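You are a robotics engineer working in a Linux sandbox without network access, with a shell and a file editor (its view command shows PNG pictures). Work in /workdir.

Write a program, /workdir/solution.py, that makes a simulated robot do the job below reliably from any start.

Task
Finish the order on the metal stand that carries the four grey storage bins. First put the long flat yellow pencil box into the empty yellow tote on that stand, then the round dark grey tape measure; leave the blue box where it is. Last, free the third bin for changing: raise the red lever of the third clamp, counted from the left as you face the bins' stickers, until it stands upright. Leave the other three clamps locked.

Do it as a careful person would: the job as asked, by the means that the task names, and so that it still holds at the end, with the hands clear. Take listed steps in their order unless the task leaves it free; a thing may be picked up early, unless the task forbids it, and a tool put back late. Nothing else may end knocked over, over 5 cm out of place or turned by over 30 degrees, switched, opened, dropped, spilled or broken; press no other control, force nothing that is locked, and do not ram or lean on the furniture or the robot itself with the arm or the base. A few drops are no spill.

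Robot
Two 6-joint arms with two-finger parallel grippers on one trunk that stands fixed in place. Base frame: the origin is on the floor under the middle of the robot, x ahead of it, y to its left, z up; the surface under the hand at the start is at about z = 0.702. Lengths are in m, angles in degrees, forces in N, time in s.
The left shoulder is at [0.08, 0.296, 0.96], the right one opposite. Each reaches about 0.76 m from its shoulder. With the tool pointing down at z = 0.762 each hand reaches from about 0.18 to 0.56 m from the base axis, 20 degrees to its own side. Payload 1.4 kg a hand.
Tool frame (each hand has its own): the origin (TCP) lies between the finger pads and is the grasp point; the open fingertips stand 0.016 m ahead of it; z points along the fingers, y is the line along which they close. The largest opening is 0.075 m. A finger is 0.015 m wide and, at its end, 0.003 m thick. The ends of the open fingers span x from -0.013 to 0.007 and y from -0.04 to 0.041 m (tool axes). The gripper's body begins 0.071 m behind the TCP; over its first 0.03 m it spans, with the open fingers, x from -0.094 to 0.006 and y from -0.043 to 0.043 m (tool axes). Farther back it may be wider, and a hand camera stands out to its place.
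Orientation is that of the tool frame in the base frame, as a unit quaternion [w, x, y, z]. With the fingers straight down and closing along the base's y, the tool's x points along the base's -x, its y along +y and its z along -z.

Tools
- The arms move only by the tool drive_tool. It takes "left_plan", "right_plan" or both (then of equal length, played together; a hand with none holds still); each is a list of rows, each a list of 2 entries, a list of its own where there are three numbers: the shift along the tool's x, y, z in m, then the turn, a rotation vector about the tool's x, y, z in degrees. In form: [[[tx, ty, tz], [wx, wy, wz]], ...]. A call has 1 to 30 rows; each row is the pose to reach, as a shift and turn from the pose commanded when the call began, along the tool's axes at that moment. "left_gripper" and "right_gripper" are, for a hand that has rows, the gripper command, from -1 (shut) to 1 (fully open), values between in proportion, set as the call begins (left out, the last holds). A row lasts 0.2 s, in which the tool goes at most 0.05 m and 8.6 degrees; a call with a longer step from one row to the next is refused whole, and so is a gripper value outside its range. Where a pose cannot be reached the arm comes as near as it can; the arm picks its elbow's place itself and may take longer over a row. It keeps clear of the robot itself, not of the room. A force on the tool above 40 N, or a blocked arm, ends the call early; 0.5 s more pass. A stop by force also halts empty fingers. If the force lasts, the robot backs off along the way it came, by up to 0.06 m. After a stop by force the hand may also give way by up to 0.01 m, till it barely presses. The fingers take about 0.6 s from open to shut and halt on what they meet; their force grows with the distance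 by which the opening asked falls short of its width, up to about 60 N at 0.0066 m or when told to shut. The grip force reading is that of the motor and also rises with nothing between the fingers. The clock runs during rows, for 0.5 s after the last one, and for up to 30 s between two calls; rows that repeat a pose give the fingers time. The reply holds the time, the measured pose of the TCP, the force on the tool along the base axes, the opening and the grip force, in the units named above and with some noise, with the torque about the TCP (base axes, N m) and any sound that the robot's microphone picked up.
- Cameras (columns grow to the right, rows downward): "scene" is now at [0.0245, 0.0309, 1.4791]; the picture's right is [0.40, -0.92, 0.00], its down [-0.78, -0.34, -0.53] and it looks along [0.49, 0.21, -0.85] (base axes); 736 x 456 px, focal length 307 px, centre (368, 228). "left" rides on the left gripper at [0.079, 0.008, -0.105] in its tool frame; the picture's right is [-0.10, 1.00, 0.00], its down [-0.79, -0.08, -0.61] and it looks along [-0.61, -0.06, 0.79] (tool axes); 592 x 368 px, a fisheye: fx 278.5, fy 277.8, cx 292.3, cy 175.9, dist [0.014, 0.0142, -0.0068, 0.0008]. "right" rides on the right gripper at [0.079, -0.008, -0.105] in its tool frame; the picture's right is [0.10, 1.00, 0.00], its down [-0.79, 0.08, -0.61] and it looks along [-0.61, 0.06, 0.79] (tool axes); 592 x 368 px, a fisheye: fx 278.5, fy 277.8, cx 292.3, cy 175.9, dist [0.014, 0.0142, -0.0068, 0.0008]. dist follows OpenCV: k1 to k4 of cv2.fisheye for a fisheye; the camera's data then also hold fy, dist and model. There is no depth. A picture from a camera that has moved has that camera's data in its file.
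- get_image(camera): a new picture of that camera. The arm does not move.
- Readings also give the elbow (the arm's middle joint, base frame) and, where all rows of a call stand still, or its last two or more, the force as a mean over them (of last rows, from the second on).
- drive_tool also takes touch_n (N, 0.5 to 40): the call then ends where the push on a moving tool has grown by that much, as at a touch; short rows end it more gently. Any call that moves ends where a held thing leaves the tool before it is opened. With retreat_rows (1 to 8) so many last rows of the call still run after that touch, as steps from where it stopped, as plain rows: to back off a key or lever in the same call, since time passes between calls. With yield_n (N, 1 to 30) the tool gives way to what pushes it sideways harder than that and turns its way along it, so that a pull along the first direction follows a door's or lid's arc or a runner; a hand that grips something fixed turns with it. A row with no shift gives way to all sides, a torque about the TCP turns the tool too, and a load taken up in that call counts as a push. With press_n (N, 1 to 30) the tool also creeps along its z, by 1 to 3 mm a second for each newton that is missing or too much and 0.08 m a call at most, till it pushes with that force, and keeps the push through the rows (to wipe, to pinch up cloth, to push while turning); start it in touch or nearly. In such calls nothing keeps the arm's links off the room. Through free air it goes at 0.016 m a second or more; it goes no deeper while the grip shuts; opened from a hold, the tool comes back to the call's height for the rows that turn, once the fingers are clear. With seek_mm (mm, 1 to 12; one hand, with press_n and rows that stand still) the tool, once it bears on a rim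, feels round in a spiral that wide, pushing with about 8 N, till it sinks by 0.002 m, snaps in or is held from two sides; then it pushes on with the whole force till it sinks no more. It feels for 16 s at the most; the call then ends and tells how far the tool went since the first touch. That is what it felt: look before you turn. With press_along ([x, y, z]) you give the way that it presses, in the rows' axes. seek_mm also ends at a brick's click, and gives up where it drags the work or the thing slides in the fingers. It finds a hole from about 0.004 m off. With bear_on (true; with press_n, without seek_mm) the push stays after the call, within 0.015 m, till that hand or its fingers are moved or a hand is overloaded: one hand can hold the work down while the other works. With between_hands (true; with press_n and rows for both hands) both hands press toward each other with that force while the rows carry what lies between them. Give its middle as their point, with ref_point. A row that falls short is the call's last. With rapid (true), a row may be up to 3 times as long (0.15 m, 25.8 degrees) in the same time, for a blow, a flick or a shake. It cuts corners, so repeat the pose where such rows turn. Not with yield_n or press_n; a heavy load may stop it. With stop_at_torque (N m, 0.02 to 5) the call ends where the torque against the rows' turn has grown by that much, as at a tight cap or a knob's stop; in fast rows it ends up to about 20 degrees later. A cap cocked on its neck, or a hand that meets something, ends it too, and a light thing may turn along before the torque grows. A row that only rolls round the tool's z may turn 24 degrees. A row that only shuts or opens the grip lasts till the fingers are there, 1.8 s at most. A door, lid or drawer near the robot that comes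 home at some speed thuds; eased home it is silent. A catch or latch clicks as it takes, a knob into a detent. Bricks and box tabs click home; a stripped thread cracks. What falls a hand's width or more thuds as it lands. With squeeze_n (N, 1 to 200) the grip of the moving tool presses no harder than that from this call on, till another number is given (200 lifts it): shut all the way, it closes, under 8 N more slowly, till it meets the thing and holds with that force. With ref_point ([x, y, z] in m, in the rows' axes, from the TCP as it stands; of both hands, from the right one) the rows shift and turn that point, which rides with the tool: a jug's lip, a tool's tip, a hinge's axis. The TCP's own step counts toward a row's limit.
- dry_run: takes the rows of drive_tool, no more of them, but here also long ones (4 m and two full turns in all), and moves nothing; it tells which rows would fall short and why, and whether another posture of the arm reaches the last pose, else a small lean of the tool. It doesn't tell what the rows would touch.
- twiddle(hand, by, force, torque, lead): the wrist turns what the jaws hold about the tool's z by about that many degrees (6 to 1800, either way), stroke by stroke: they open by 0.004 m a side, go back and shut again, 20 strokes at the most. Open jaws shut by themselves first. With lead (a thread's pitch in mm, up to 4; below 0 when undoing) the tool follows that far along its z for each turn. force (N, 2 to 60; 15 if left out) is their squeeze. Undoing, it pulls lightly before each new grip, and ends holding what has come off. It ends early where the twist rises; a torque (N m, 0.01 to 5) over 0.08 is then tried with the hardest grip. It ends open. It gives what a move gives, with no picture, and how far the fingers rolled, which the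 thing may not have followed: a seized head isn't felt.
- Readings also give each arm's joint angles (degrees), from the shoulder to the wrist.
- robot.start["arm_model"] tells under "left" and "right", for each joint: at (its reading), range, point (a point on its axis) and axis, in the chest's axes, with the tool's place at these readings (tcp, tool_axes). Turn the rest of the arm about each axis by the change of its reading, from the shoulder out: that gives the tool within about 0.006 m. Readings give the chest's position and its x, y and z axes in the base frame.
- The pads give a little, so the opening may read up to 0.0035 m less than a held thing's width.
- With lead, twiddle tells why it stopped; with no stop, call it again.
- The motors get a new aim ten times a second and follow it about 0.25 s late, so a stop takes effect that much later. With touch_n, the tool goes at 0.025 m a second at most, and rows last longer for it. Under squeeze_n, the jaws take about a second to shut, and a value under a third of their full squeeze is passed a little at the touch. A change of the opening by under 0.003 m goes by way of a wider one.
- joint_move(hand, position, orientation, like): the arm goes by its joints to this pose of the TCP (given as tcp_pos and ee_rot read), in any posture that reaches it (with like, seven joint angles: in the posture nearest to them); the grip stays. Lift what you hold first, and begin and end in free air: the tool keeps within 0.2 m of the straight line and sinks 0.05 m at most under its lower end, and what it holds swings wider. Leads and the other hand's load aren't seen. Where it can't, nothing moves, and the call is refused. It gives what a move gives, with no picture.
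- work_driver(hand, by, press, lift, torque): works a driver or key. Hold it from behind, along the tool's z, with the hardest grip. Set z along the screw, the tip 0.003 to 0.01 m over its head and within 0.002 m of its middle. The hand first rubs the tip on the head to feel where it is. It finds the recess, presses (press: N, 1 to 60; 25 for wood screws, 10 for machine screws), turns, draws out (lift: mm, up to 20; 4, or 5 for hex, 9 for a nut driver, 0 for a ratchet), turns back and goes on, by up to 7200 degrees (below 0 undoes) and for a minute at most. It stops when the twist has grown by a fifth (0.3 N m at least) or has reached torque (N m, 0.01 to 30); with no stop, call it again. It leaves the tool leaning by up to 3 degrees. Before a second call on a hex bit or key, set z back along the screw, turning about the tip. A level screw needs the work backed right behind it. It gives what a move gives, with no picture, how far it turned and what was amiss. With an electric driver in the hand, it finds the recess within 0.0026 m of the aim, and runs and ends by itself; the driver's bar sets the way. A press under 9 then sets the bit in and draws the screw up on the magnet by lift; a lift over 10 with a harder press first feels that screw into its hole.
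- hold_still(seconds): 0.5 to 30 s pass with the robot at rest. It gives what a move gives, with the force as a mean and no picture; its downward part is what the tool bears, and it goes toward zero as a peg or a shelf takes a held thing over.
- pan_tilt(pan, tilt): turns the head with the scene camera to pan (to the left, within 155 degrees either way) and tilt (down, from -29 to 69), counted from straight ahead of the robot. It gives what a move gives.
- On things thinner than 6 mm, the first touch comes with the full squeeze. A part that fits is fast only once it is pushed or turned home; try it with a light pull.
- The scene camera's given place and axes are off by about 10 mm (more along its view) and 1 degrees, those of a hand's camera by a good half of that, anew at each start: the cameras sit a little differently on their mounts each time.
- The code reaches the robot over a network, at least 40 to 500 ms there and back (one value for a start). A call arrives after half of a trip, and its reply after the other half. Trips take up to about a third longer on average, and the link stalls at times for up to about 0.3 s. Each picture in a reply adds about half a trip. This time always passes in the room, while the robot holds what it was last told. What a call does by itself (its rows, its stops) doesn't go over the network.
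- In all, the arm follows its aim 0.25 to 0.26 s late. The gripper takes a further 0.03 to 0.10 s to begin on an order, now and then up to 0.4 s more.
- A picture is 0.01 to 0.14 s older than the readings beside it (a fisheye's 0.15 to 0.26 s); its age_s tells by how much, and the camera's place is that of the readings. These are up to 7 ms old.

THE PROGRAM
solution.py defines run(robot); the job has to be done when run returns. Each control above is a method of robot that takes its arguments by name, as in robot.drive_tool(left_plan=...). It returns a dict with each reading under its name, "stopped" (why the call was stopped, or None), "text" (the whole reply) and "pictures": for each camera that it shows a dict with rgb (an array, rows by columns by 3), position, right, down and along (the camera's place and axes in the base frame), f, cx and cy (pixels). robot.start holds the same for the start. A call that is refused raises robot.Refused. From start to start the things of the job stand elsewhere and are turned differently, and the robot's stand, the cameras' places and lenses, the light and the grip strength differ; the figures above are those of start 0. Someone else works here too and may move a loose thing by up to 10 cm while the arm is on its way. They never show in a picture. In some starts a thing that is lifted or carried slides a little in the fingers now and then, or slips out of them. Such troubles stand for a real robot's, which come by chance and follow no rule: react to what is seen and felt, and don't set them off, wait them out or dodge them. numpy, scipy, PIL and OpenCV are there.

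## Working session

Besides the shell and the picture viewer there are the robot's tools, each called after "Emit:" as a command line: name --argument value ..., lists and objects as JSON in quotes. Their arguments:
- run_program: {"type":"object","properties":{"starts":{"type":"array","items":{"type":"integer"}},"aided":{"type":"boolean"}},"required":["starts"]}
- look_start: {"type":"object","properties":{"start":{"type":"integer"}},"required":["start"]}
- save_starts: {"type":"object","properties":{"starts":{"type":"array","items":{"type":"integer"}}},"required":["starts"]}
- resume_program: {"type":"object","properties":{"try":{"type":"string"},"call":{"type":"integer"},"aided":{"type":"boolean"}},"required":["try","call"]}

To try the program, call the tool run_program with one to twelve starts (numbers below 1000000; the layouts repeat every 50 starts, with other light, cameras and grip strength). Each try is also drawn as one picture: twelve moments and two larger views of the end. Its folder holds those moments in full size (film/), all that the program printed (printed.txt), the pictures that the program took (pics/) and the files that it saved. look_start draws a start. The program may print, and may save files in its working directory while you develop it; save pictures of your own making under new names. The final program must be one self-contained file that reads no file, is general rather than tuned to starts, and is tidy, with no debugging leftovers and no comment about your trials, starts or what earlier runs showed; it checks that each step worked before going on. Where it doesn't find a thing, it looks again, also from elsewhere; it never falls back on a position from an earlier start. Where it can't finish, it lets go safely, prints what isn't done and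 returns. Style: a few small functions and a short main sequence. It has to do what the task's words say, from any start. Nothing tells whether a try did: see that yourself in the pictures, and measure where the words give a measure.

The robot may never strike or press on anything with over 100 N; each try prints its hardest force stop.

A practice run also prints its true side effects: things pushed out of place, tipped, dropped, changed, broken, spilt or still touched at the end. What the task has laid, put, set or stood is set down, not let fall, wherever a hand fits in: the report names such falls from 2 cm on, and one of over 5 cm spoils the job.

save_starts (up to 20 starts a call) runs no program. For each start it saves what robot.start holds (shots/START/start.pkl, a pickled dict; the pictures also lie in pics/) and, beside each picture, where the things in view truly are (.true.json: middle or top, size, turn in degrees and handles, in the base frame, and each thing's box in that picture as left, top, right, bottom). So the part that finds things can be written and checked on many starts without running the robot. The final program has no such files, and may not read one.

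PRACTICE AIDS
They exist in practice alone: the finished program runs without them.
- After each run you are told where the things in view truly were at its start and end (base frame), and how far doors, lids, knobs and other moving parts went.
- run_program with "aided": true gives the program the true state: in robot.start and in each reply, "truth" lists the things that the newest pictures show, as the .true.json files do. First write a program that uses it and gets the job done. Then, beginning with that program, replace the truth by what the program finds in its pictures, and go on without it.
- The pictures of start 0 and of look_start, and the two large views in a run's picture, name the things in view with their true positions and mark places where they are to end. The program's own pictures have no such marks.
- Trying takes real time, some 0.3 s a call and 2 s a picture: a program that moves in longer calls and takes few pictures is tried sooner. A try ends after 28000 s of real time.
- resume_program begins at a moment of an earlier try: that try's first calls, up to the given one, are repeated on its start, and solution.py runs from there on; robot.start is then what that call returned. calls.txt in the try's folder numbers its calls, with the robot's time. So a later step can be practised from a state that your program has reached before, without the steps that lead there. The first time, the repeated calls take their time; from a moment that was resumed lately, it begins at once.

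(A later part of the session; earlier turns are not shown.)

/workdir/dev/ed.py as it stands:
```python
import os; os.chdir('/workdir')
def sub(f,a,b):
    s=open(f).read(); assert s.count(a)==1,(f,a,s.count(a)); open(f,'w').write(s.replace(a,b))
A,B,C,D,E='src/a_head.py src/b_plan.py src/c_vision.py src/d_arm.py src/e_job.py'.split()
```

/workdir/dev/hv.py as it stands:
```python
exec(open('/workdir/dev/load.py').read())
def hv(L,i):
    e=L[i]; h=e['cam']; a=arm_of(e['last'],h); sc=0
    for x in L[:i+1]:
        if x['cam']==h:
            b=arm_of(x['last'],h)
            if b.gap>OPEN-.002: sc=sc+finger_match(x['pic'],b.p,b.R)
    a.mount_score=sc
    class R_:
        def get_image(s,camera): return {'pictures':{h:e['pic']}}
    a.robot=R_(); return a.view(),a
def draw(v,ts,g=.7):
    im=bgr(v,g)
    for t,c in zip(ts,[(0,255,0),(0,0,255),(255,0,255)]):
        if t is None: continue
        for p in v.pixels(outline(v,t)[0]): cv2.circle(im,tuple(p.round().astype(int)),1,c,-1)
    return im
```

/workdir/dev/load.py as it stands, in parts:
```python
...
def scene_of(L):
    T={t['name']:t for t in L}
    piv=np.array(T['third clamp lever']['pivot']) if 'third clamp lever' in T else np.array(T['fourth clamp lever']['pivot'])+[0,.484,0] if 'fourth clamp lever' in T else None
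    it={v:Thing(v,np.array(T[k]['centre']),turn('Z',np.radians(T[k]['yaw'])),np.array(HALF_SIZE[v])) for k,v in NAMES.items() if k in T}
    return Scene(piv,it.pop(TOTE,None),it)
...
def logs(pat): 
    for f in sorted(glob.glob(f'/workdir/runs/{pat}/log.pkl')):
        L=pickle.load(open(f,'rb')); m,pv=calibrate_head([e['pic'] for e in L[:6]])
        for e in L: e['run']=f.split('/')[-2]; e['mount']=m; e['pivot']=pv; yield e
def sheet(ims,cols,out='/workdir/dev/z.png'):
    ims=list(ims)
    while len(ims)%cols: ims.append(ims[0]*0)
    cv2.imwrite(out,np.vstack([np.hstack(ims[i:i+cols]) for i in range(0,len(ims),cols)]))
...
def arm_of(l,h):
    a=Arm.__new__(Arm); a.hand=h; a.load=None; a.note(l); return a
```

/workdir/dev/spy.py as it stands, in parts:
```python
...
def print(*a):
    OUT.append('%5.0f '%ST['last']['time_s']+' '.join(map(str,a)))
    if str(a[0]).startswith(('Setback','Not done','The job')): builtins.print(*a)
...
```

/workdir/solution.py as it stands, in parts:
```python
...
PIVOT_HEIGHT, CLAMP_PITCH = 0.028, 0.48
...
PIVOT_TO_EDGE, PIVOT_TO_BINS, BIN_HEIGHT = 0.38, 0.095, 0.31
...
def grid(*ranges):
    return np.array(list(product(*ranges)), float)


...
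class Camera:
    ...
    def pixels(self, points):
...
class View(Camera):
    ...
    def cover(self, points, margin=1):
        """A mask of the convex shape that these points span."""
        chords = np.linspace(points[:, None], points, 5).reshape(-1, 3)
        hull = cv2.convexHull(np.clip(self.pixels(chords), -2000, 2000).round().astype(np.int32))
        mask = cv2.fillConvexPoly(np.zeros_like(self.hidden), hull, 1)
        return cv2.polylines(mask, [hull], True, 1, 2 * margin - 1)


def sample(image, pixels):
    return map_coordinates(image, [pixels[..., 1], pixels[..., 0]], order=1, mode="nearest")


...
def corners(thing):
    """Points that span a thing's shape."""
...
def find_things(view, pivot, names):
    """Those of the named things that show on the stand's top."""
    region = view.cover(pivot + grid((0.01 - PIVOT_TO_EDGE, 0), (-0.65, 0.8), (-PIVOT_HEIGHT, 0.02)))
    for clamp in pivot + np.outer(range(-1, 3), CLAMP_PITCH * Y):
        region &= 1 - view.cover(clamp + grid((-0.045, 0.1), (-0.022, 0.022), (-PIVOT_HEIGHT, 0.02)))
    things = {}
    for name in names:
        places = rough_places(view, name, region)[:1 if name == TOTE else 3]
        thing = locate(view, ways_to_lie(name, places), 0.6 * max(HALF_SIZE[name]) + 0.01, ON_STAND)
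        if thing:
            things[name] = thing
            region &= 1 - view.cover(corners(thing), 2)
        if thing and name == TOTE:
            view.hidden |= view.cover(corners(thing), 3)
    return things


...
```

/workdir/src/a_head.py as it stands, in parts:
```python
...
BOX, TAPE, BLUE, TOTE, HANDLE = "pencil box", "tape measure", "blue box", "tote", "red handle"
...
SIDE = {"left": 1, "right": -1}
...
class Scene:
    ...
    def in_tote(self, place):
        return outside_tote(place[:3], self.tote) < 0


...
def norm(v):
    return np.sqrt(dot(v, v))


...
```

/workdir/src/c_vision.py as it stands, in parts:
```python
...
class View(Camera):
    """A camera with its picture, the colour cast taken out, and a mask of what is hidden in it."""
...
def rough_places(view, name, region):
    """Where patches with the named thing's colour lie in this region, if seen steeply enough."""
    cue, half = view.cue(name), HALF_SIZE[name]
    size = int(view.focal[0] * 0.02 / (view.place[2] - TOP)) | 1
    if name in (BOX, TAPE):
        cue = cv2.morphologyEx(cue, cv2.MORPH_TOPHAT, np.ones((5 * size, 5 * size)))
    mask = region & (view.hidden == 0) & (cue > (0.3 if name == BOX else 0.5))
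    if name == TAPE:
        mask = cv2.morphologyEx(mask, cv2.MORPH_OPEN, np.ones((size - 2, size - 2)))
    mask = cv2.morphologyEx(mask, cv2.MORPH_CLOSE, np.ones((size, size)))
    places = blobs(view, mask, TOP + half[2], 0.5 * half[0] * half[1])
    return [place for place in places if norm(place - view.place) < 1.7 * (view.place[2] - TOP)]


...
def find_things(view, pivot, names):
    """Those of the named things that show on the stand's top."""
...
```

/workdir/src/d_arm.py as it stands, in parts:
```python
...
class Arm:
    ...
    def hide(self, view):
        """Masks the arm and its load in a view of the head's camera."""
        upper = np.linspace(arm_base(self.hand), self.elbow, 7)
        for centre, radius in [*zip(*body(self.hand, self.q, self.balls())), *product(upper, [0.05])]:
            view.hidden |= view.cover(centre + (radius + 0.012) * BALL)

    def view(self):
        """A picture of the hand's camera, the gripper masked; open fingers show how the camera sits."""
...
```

```bash
cd /workdir && cat src/e_job.py
```

```text
# ---------------------------------------------------------------- the job

class Job:
    """The robot, its arms, and what has been seen so far."""

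    def __init__(self, robot):
        self.robot = robot
        self.arms = {hand: Arm(robot, hand) for hand in ("right", "left")}
        self.scene = Scene()
        self.head_mount = np.zeros(6)
        self.misses = 0  # picks in a row that failed
        self.close_ups = {}  # things that a hand camera saw lying otherwise than the head did

    def head_picture(self, pan, tilt):
        self.robot.pan_tilt(pan=pan, tilt=tilt)
        return self.robot.get_image(camera="scene")["pictures"]["scene"]

    def head_view(self, pan=5):
        view = View(self.head_picture(pan, 52), self.head_mount)
        for arm in self.arms.values():
            arm.hide(view)
        return view


def attempt(step, *arguments, tries=3):
    """Repeats a step until it tells that it is done."""
    for _ in range(tries):
        try:
            if step(*arguments):
                return True
        except Setback as trouble:
            print(f"Setback: {trouble}")
    return False


def get_bearings(job):
    """Swings the arms out of sight, looks round and finds the row of clamps."""
    for arm in job.arms.values():
        arm.drive(climb(arm.hand, arm.aim, CRUISE) + [resting_posture(arm.hand)])
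        arm.anchor()
    turns = ((100, 50), (55, 62), (10, 33), (5, 52), (-45, 62), (-95, 52))
    job.head_mount, job.scene.pivot = calibrate_head([job.head_picture(*way) for way in turns])
    return True


def park_arms(job):
    for arm in job.arms.values():
        arm.park(job.scene)
    return True


def sightings(job, names):
    """What ever more views show: the head's first, then the hands' into the tote and past it."""
    scene = job.scene
    for pan in (5, -30):
        yield find_things(job.head_view(pan), scene.pivot, names)
    if not scene.tote:
        raise Setback("the tote is not in sight")
    free = [arm for arm in job.arms.values() if not arm.load]
    yield find_in_tote(free[-1].look_at(scene.tote.p, scene), scene, {BOX, TAPE} & set(names))
    for arm in free:
        view = arm.look_at(scene.tote.p + 0.05 * X + 0.2 * SIDE[arm.hand] * Y, scene)
        yield find_things(view, scene.pivot, names)


def tote_stays(job):
    """Whether the tote still stands where it was seen."""
    known = job.scene.tote
    tote = locate(job.head_view(), ways_to_lie(TOTE, [known.p], known.yaw), 0.11, ON_STAND)
    return bool(tote) and norm(corners(tote) - corners(known)).max() < 0.025


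def certainty(thing):
    """From 0 for a thing not seen to 1 for one that there is no mistaking."""
    return 0 if not thing else 1 if thing.name in (TOTE, BLUE) else min(thing.share / 0.6, 1)


def as_seen_close(thing, close_up):
    """The thing, but turned as a hand's camera has just seen it at the same place."""
    if not close_up or norm(close_up.p - thing.p) > 0.05:
        return thing
    return replace(close_up, p=np.r_[thing.p[:2], TOP + close_up.half[2]], R=turn("Z", close_up.yaw))


def survey(job):
    """Finds the tote and the loose things afresh; those packed in it only if it has moved."""
    park_arms(job)
    scene = job.scene
    found = {name: thing for name, thing in scene.items.items() if scene.in_tote(thing.p)}
    if found and not tote_stays(job):
        found = {}
    known = [*found, *(arm.load.name for arm in job.arms.values() if arm.load)]
    names = [name for name in (TOTE, BLUE, BOX, TAPE) if name not in known]
    for things in sightings(job, names):
        found |= {name: max(found.get(name), thing, key=certainty) for name, thing in things.items()}
        scene.tote = found.get(TOTE, scene.tote)
        if all(certainty(found.get(name)) == 1 for name in names):
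            break
    scene.items = {name: as_seen_close(thing, job.close_ups.pop(name, None))
                   for name, thing in found.items() if name != TOTE}


def pick(job, arm, move):
    """Goes down over the thing, sighting it twice on the way, then grips and lifts it."""
    thing, (p, R) = move.thing, move.pose(move.origin)
    to_top = (thing.p[2] + thing.half[2] + tips_below(R, OPEN) - p[2]) * Z

    def posture(seen, lift):
        return reach(arm.hand, seen.p + seen.R @ thing.R.T @ (p - thing.p) + lift,
                     turn("Z", seen.yaw - thing.yaw) @ R)

    arm.jaws(OPEN)
    arm.travel(posture(thing, to_top + 0.04 * Z), job.scene)
    seen = locate(arm.view(), ways_to_lie(thing.name, [thing.p], thing.yaw), 0.045, BY_HAND)
    if seen and (seen.tipped != thing.tipped or np.cos(seen.yaw - thing.yaw) < 0.95):
        job.close_ups[thing.name], seen = seen, None
    if seen:
        arm.settle(posture(seen, to_top + 0.014 * Z), 0.003)
        seen = locate(arm.view(), [seen], 0.015, BY_HAND)
    if not seen:
        raise Setback(f"the {thing.name} does not lie as it was seen")
    arm.settle(posture(seen, to_top + 0.005 * Z))
    if arm.settle(posture(seen, 0), 0.004)[2] > 0.01:
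        raise Setback(f"the fingers did not get round the {thing.name}")
    arm.jaws(0)
    if abs(arm.gap - 2 * thing.half[1]) > 0.01:
        raise Setback(f"no good grip on the {thing.name}")
    del job.scene.items[thing.name]
    arm.load = replace(thing, p=-move.grip_p[0] @ move.grip_R[0], R=move.grip_R[0].T)
    arm.rise(0.06)


def set_down(job, arm, move, spot):
    """Takes the load to a spot, with an eye on the tote, lowers it until it bears and lets go."""
    thing, (p, R) = move.thing, move.pose(spot)
    for height in [CRUISE, p[2] + 0.06][not job.scene.in_tote(spot):]:
        if not tote_stays(job):
            raise Setback("the tote is not where it was seen")
        arm.travel(reach(arm.hand, np.r_[p[:2], height], R), job.scene)
    if norm(arm.settle(reach(arm.hand, p + 0.025 * Z, R), 0.003)) > 0.022:
        raise Setback(f"something is in the way of the {thing.name}")
    arm.lay_down()
    laid = replace(thing, p=spot[:3] + thing.half[2] * Z, R=turn("Z", spot[3]))
    seen = locate(arm.view(), [laid], 0.04, BY_HAND)
    if not seen:
        raise Setback(f"the {thing.name} does not show where it was set down")
    job.scene.items[thing.name] = seen


def give_up(job, arm, move):
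    """Ends a carry that went wrong: the hand lifts clear and puts any load back on the stand."""
    if not arm.load:
        arm.jaws(max(arm.gap, release_gap(move.thing)))
    arm.rise(CRUISE - arm.p[2] if job.scene.in_tote(arm.p) else 0.06)
    if arm.load:
        survey(job)
        set_down(job, arm, move, resting_spot(move, job.scene))
    return True


def let_go(arm):
    """The last resort: lowers any load on the spot until it bears."""
    if arm.load:
        arm.shift((TOP + 0.06 - arm.p[2]) * Z)
        arm.lay_down()
    return True


def carry(job, move):
    """One pick and set-down; after a setback the hand ends empty."""
    arm = job.arms[move.hand]
    try:
        job.misses += 1
        pick(job, arm, move)
        job.misses = 0
        set_down(job, arm, move, move.goal)
    except Setback:
        job.scene.mishaps.append(inverse(arm.hand, *move.pose(move.goal if arm.load else move.origin)))
        if not attempt(give_up, job, arm, move):
            attempt(let_go, arm)
        raise


def push_free(job, thing):
    """Pushes a thing that cannot be gripped where it lies into the open."""
    job.misses = 0
    hand, path = plan_push(thing, job.scene)
    arm = job.arms[hand]
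    arm.jaws(0)
    arm.travel(climb(hand, path.mean(0), TOP + 0.13)[-1], job.scene)
    seen = locate(arm.view(), [thing], 0.03, BY_HAND)
    if seen:
        path = shifted(hand, path, (seen.p - thing.p) * (1, 1, 0))
    arm.drive(climb(hand, path[0], TOP + 0.11)[::-1], 0.015)
    if arm.settle(path[0], 0.004)[2] < 0.015:
        arm.drive(path, 0.008)
        arm.drive(path[0] + 0.75 * (path[1] - path[0]))
    arm.rise(0.08)


def pack(job, name, later=None):
    """Brings the named thing one carry nearer to the tote; true once it lies in there."""
    survey(job)
    if name not in job.scene.items:
        raise Setback(f"the {name} is nowhere to be seen")
    if job.scene.in_tote(job.scene.items[name].p):
        return True
    move = plan_move(name, job.scene, later)
    if np.isfinite(move.cost) and job.misses < 3:
        carry(job, move)
    else:
        push_free(job, move.thing)
    return False


def sight_handle(arm, pivot):
    """The third clamp's handle as the hand's camera shows it, and the angle it is raised by."""
    guesses = [handle_at(pivot, angle) for angle in np.radians(range(0, 101, 20))]
    handle = locate(arm.view(), guesses, 0.03, BY_HAND)
    if not handle:
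        return None, 0.0
    return handle, np.arctan2(handle.p[2] - pivot[2], pivot[0] - handle.p[0]) - LEVER_REST


def raise_lever(job):
    """Lifts the third clamp's handle on the shut fingertips; true if it then stands upright."""
    survey(job)
    pivot = job.scene.pivot
    strokes = {hand: plan_stroke(hand, job.scene) for hand in job.arms}
    arm = job.arms[min(strokes, key=lambda hand: strokes[hand][1])]
    path = strokes[arm.hand][0]
    if path is None:
        raise Setback("no hand gets at the third lever")
    arm.jaws(0)
    arm.travel(climb(arm.hand, path[0], TOP + 0.12)[-1], job.scene)
    handle, angle = sight_handle(arm, pivot)
    if angle > UPRIGHT:
        return True
    if handle and angle < 0.4:
        path = shifted(arm.hand, path, handle.p - handle_at(pivot).p)
    arm.settle(path[0])
    arm.drive(path[1:3], 0.01)
    arm.heave()
    arm.drive(path[norm(forward(arm.hand, path)[0] - arm.p).argmin():], 0.01)
    arm.shift(np.array([-0.05, 0.02 * SIDE[arm.hand], 0.01]))
    return sight_handle(arm, pivot)[1] > UPRIGHT


def run(robot):
    job = Job(robot)
    steps = [("find the stand's clamps", lambda: attempt(get_bearings, job)),
             (f"put the {BOX} into the tote", lambda: attempt(pack, job, BOX, TAPE, tries=20)),
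             (f"put the {TAPE} into the tote", lambda: attempt(pack, job, TAPE, tries=20)),
             ("raise the third clamp's lever", lambda: attempt(raise_lever, job, tries=5))]
    while steps and steps[0][1]():
        del steps[0]
    if job.scene.tote:
        attempt(park_arms, job)
    print("Not done: " + "; ".join(what for what, _ in steps) if steps else "The job is done.")
```

```bash
cd /workdir && cat >> /tmp/b.py <<'EOF'
for d,i,r in R:
    if r['b.3'][0]==9 or r['now'][0]==9 or r['b.3'][3]<.3: print(d,i,{k:np.round(r[k],3).tolist() for k in ('now','b.3','.35/3')})
EOF
python /tmp/b.py | tail -n +8; cat dev/load.py dev/regress.py; ls runs | tail -30
```

```text
010_start10 27 {'now': [9.0, 0.0, 0.1, 0.0], 'b.3': [9.0, 1.0, 0.1, 0.0], '.35/3': [9.0, 2.0, 0.1, 0.0]}
017_start69 8 {'now': [9.0, 1.0, 0.037, 0.253], 'b.3': [0.0, 1.0, 0.02, 0.922], '.35/3': [0.0, 2.0, 0.011, 0.91]}
025_start84 33 {'now': [9.0, 1.0, 0.037, 0.178], 'b.3': [0.0, 1.0, 0.031, 0.541], '.35/3': [0.0, 4.0, 0.03, 0.505]}
028_start84 13 {'now': [9.0, 1.0, 0.036, 0.398], 'b.3': [9.0, 1.0, 0.038, 0.611], '.35/3': [0.0, 5.0, 0.034, 0.492]}
028_start84 25 {'now': [9.0, 1.0, 0.036, 0.341], 'b.3': [9.0, 1.0, 0.04, 0.596], '.35/3': [9.0, 4.0, 0.036, 0.516]}
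028_start84 31 {'now': [0.0, 1.0, 0.034, 0.324], 'b.3': [9.0, 1.0, 0.036, 0.521], '.35/3': [0.0, 5.0, 0.024, 0.529]}
029_start102 6 {'now': [9.0, 0.0, 0.1, 0.049], 'b.3': [0.0, 1.0, 0.017, 0.635], '.35/3': [0.0, 2.0, 0.011, 0.782]}
030_start84 6 {'now': [9.0, 1.0, 0.035, 0.32], 'b.3': [0.0, 1.0, 0.03, 0.762], '.35/3': [0.0, 4.0, 0.03, 0.758]}
030_start84 22 {'now': [9.0, 1.0, 0.039, 0.202], 'b.3': [0.0, 1.0, 0.025, 0.713], '.35/3': [0.0, 4.0, 0.024, 0.667]}
import json,pickle,sys,time,glob
for f in sorted(glob.glob('/workdir/src/[a-e]_*.py')): exec(compile(open(f).read(),f,'exec'))
np.set_printoptions(precision=3,suppress=True,linewidth=170)
NAMES={'pencil box':BOX,'tape measure':TAPE,'stationery box':BLUE,'spare tote':TOTE}
def scene_of(L):
    T={t['name']:t for t in L}
    piv=np.array(T['third clamp lever']['pivot']) if 'third clamp lever' in T else np.array(T['fourth clamp lever']['pivot'])+[0,.484,0] if 'fourth clamp lever' in T else None
    it={v:Thing(v,np.array(T[k]['centre']),turn('Z',np.radians(T[k]['yaw'])),np.array(HALF_SIZE[v])) for k,v in NAMES.items() if k in T}
    return Scene(piv,it.pop(TOTE,None),it)
def true_scene(s):
    return scene_of([t for c in ['scene','left','right'] for t in json.load(open(f'/workdir/shots/{s}/pics/000_{c}.true.json'))['things']])
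def rpose(rep,h):
    return np.array(rep[h+'_tcp_pos']),Rotation.from_quat(np.roll(rep[h+'_ee_rot'],-1)).as_matrix()
def start(s): return pickle.load(open(f'/workdir/shots/{s}/start.pkl','rb'))
def logs(pat): 
    for f in sorted(glob.glob(f'/workdir/runs/{pat}/log.pkl')):
        L=pickle.load(open(f,'rb')); m,pv=calibrate_head([e['pic'] for e in L[:6]])
        for e in L: e['run']=f.split('/')[-2]; e['mount']=m; e['pivot']=pv; yield e
def sheet(ims,cols,out='/workdir/dev/z.png'):
    ims=list(ims)
    while len(ims)%cols: ims.append(ims[0]*0)
    cv2.imwrite(out,np.vstack([np.hstack(ims[i:i+cols]) for i in range(0,len(ims),cols)]))
def bgr(v,g=1): return np.ascontiguousarray(np.clip((v.rgb[...,::-1]/255)**g*255,0,255).astype(np.uint8))

def arm_of(l,h):
    a=Arm.__new__(Arm); a.hand=h; a.load=None; a.note(l); return a
exec(open('/workdir/dev/hv.py').read())
from multiprocessing import Pool
def one(d):
    L=list(logs(d)); out=[]; prev=None; lastT=None
    for i,e in enumerate(L):
        S=scene_of(e['T'].values())
        if e['cam']=='scene':
            if not e['tag'].startswith('survey '): continue
            v=View(e['pic'],e['mount'])
            for h in SIDE: arm_of(e['last'],h).hide(v)
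            names=[TOTE]+[n for n in (BLUE,BOX,TAPE) if not S.in_tote(S.items[n].p)]
            if len(names)==2: continue
            f=find_things(v,e['pivot'],names)
            for n in names[1:]:
                t=f.get(n); out.append(('head '+n,d,i,t.share if t else 0,norm(t.p-S.items[n].p) if t else 9))
        elif 'look_at' in e['tag']:
            v,a=hv(L,i)
            if norm((v.place-S.tote.p)[:2])>.1: continue
            t=find_in_tote(v,S,[TAPE]).get(TAPE); inn=S.in_tote(S.items[TAPE].p)
            out.append(('look '+str(inn),d,i,t.share if t else 0,norm(t.p-S.items[TAPE].p) if t else 9*inn))
        elif e['tag'].startswith('pick '):
            n=e['tag'][5:]; t=S.items[n]; v,a=hv(L,i)
            if L[i-1]['tag']!=e['tag']: prev=locate(v,ways_to_lie(n,[t.p],t.yaw),.045,BY_HAND)
            elif prev:
                s=locate(v,[prev],.015,BY_HAND); out.append(('second '+n,d,i,s.share if s else 0,norm(s.p-prev.p) if s else 9))
    return out
ds=[f.split('/')[-2] for f in sorted(glob.glob(f'/workdir/runs/{sys.argv[1]}/log.pkl'))]
with Pool(2) as p: R=sum(p.map(one,ds,1),[])
for k in sorted({r[0] for r in R}):
    r=[x for x in R if x[0]==k]; print(k,len(r),'share',np.percentile([x[3] for x in r],[0,5,50,100]),'err',np.percentile([x[4] for x in r],[50,90,100]))
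    for x in sorted(r,key=lambda x:-x[4])[:3]+sorted(r,key=lambda x:x[3])[:2]: print('     ',x[1],x[2],'%.2f %.3f'%x[3:])
019_start35
019_start37
019_start38
020_start38
021_start38
022_start38
023_start38
024_start38
025_start35
025_start80
025_start81
025_start83
025_start84
025_start86
025_start88
025_start89
026_start81
027_start38
028_start84
029_start102
029_start103
029_start104
029_start106
029_start124
029_start131
029_start134
029_start81
029_start84
029_start88
030_start84
```

```bash
cd /workdir && cp -r src /tmp/src_before && cat > /tmp/c.py <<'EOF'
exec(open('/workdir/dev/hv.py').read())
from multiprocessing import Pool
def one(d):
    out=[]; seen=set()
    for i,e in enumerate(logs(d)):
        if e['cam']!='scene' or not e['tag'].startswith('survey '): continue
        S=scene_of(e['T'].values()); t=S.items.get(TAPE)
        if not t or not S.tote or t.p[2]>.76: continue
        key=(tuple(t.p),tuple(np.round(e['pic']['along'],1)))
        if key in seen: continue
        seen.add(key); v=View(e['pic'],e['mount'])
        for h in SIDE: arm_of(e['last'],h).hide(v)
        names=[TOTE]+[n for n in (BLUE,BOX) if n in S.items and not S.in_tote(S.items[n].p)]+[TAPE]
        f=find_things(v,e['pivot'],names).get(TAPE); inn=bool(S.in_tote(t.p))
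        out.append((d,i,inn,f.share if f else 0,norm(f.p-t.p) if f else 9*(not inn)))
    return out
ds=[f.split('/')[-2] for f in sorted(glob.glob('/workdir/runs/0[123]*/log.pkl'))]
with Pool(2) as p: R=sum(p.map(one,ds,1),[])
pickle.dump(R,open(sys.argv[1],'wb'))
for inn in (False,True):
    r=[x for x in R if x[2]==inn]
    print(inn,len(r),np.percentile([x[3] for x in r],[0,5,50,100]),np.percentile([x[4] for x in r],[50,90,100]))
    for x in sorted(r,key=lambda x:-x[4])[:8]: print('   ',x[0],x[1],'%.2f %.3f'%x[3:])
EOF
time python /tmp/c.py /tmp/before.pkl
python - <<'EOF'
exec(open('/workdir/dev/ed.py').read())
sub(C,'''    if name in (BOX, TAPE):
        cue = cv2.morphologyEx(cue, cv2.MORPH_TOPHAT, np.ones((5 * size, 5 * size)))
    mask = region & (view.hidden == 0) & (cue > (0.3 if name == BOX else 0.5))
    if name == TAPE:
        mask = cv2.morphologyEx(mask, cv2.MORPH_OPEN, np.ones((size - 2, size - 2)))
    mask = cv2.morphologyEx(mask, cv2.MORPH_CLOSE, np.ones((size, size)))
''','''    if name in (BOX, TAPE):
        cue = cv2.morphologyEx(cue, cv2.MORPH_TOPHAT, np.ones((5 * size, 5 * size)))
    cue = cue * (region & (view.hidden == 0))
    if name == TAPE:
        cue = cv2.blur(cue, (2 * size + 1, 2 * size + 1))  # face on, only a thin ring of it is dark
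    mask = (cue > (0.3 if name in (BOX, TAPE) else 0.5)).astype(np.uint8)
    mask = cv2.morphologyEx(mask, cv2.MORPH_CLOSE, np.ones((size, size)))
''')
EOF
time python /tmp/c.py /tmp/after.pkl
```

```text
False 139 [0.    0.672 0.843 1.108] [0.003 0.004 9.   ]
    010_start10 27 0.00 9.000
    029_start102 6 0.00 9.000
    029_start102 7 0.00 9.000
    028_start84 7 0.69 0.021
    030_start84 6 0.68 0.021
    025_start84 33 0.92 0.021
    028_start84 6 0.64 0.020
    030_start84 7 0.63 0.020
True 57 [0. 0. 0. 0.] [0. 0. 0.]
    010_start11 32 0.00 0.000
    010_start12 37 0.00 0.000
    010_start13 32 0.00 0.000
    010_start14 27 0.00 0.000
    010_start19 30 0.00 0.000
    010_start2 37 0.00 0.000
    010_start3 27 0.00 0.000
    010_start6 30 0.00 0.000
False 139 [0.    0.75  0.844 1.109] [0.003 0.004 9.   ]
    010_start10 27 0.00 9.000
    025_start84 33 0.92 0.021
    028_start84 6 0.85 0.021
    030_start84 7 0.72 0.021
    030_start84 6 0.73 0.020
    028_start84 7 0.76 0.020
    029_start102 22 0.83 0.006
    010_start7 6 0.80 0.006
True 57 [0.    0.    0.    0.539] [0.    0.    0.412]
    019_start35 68 0.54 0.412
    010_start11 32 0.44 0.113
    010_start12 37 0.00 0.000
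    010_start13 32 0.00 0.000
    010_start14 27 0.00 0.000
    010_start19 30 0.00 0.000
    010_start2 37 0.00 0.000
    010_start3 27 0.00 0.000
real	1m29.937s
user	2m47.591s
sys	0m3.271s

real	1m28.831s
user	2m49.002s
sys	0m2.603s
```

```bash
cd /workdir && cat > /tmp/d.py <<'EOF'
exec(open('/workdir/dev/hv.py').read())
ims=[]
for d,i in (('019_start35',68),('010_start11',32),('010_start10',27),('029_start102',6)):
    e=list(logs(d))[i]; S=scene_of(e['T'].values()); v=View(e['pic'],e['mount'])
    for h in SIDE: arm_of(e['last'],h).hide(v)
    names=[TOTE]+[n for n in (BLUE,BOX) if n in S.items and not S.in_tote(S.items[n].p)]+[TAPE]
    f=find_things(v,e['pivot'],names); print(d,names,{n:(t.p,round(t.share,2)) for n,t in f.items()},{n:t.p for n,t in S.items.items()})
    ims.append(draw(v,[f.get(TAPE),f.get(BLUE)]))
sheet(ims,2)
EOF
python /tmp/d.py
```

```text
019_start35 ['tote', 'blue box', 'tape measure'] {'tote': (array([0.614, 0.15 , 0.822]), np.float32(0.71)), 'blue box': (array([ 0.522, -0.267,  0.725]), np.float32(0.8)), 'tape measure': (array([0.757, 0.435, 0.736]), np.float64(0.54))} {'pencil box': array([0.633, 0.157, 0.718]), 'tape measure': array([0.523, 0.095, 0.739]), 'blue box': array([ 0.522, -0.268,  0.724])}
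010_start11 ['tote', 'blue box', 'tape measure'] {'tote': (array([0.546, 0.174, 0.822]), np.float32(0.67)), 'blue box': (array([ 0.553, -0.371,  0.725]), np.float32(0.91)), 'tape measure': (array([0.394, 0.21 , 0.718]), np.float64(0.44))} {'pencil box': array([0.555, 0.146, 0.718]), 'tape measure': array([0.487, 0.27 , 0.739]), 'blue box': array([ 0.555, -0.37 ,  0.724])}
010_start10 ['tote', 'blue box', 'tape measure'] {'tote': (array([ 0.413, -0.011,  0.822]), np.float32(0.71)), 'blue box': (array([ 0.468, -0.464,  0.725]), np.float32(0.92))} {'pencil box': array([ 0.511, -0.095,  0.718]), 'tape measure': array([0.418, 0.166, 0.034]), 'blue box': array([ 0.47 , -0.464,  0.724])}
029_start102 ['tote', 'blue box', 'pencil box', 'tape measure'] {'tote': (array([0.533, 0.116, 0.822]), np.float32(0.77)), 'blue box': (array([ 0.519, -0.492,  0.725]), np.float32(0.9)), 'pencil box': (array([ 0.613, -0.344,  0.715]), np.float32(0.83)), 'tape measure': (array([ 0.493, -0.178,  0.735]), np.float64(0.79))} {'pencil box': array([ 0.615, -0.345,  0.714]), 'tape measure': array([ 0.495, -0.181,  0.735]), 'blue box': array([ 0.52 , -0.494,  0.724])}
```

View /workdir/dev/z.png

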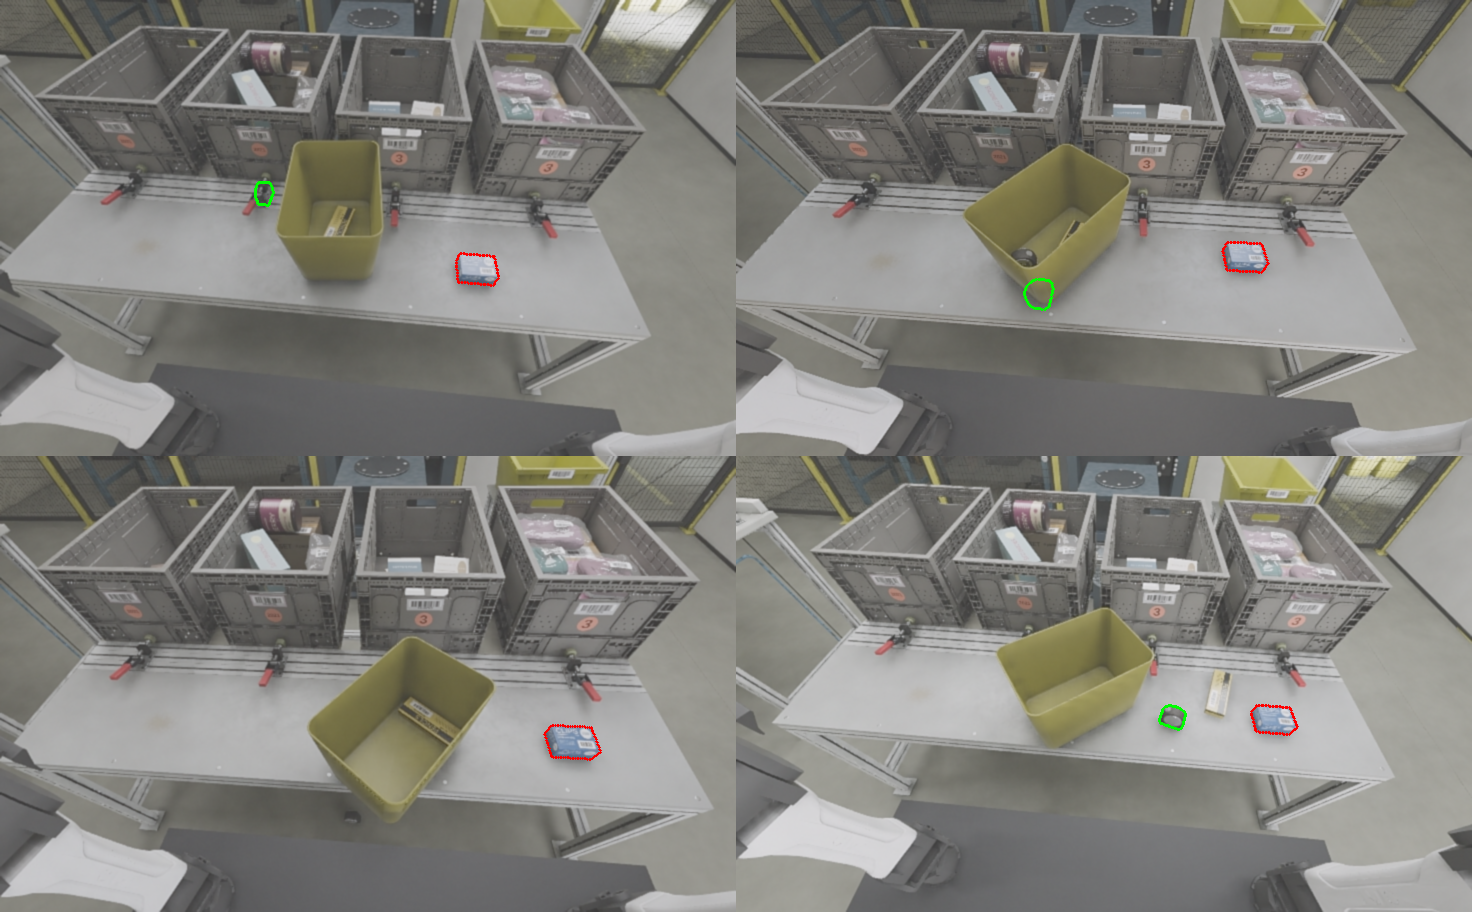

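```bash
cd /workdir && python - <<'EOF'
exec(open('/workdir/dev/ed.py').read())
sub(C,'''    region = view.cover(pivot + grid((0.01 - PIVOT_TO_EDGE, 0), (-0.65, 0.8), (-PIVOT_HEIGHT, 0.02)))
    for clamp in pivot + np.outer(range(-1, 3), CLAMP_PITCH * Y):
        region &= 1 - view.cover(clamp + grid((-0.045, 0.1), (-0.022, 0.022), (-PIVOT_HEIGHT, 0.02)))
    things = {}
''','''    top = view.cover(pivot + grid((0.01 - PIVOT_TO_EDGE, 0), (-0.65, 0.8), (-PIVOT_HEIGHT, 0.02)))
    clamps = np.max([view.cover(clamp + grid((-0.045, 0.1), (-0.022, 0.022), (-PIVOT_HEIGHT, 0.02)))
                     for clamp in pivot + np.outer(range(-1, 3), CLAMP_PITCH * Y)], 0)
    region, things = top & (1 - clamps), {}
''')
sub(C,'''        if thing:
            things[name] = thing
            region &= 1 - view.cover(corners(thing), 2)
        if thing and name == TOTE:
            view.hidden |= view.cover(corners(thing), 3)
''','''        if not thing or name == TAPE and sample(clamps, view.pixels(thing.p[None])).any():
            continue
        things[name] = thing
        region &= 1 - view.cover(corners(thing), 2)
        if name == TOTE:
            view.hidden |= view.cover(corners(thing), 3)
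''')
EOF
python /tmp/c.py /tmp/after.pkl; cat src/[a-e]_*.py > solution.py; awk 'length>112' solution.py | wc -l; python -m pyflakes solution.py 2>&1 | head; python -c "import solution"
```

```text
False 139 [0.    0.75  0.844 1.109] [0.003 0.004 9.   ]
    010_start10 27 0.00 9.000
    025_start84 33 0.92 0.021
    028_start84 6 0.85 0.021
    030_start84 7 0.72 0.021
    030_start84 6 0.73 0.020
    028_start84 7 0.76 0.020
    029_start102 22 0.83 0.006
    010_start7 6 0.80 0.006
True 57 [0.    0.    0.    0.437] [0.    0.    0.113]
    010_start11 32 0.44 0.113
    010_start12 37 0.00 0.000
    010_start13 32 0.00 0.000
    010_start14 27 0.00 0.000
    010_start19 30 0.00 0.000
    010_start2 37 0.00 0.000
    010_start3 27 0.00 0.000
    010_start6 30 0.00 0.000
0
python3.13: No module named pyflakes
```

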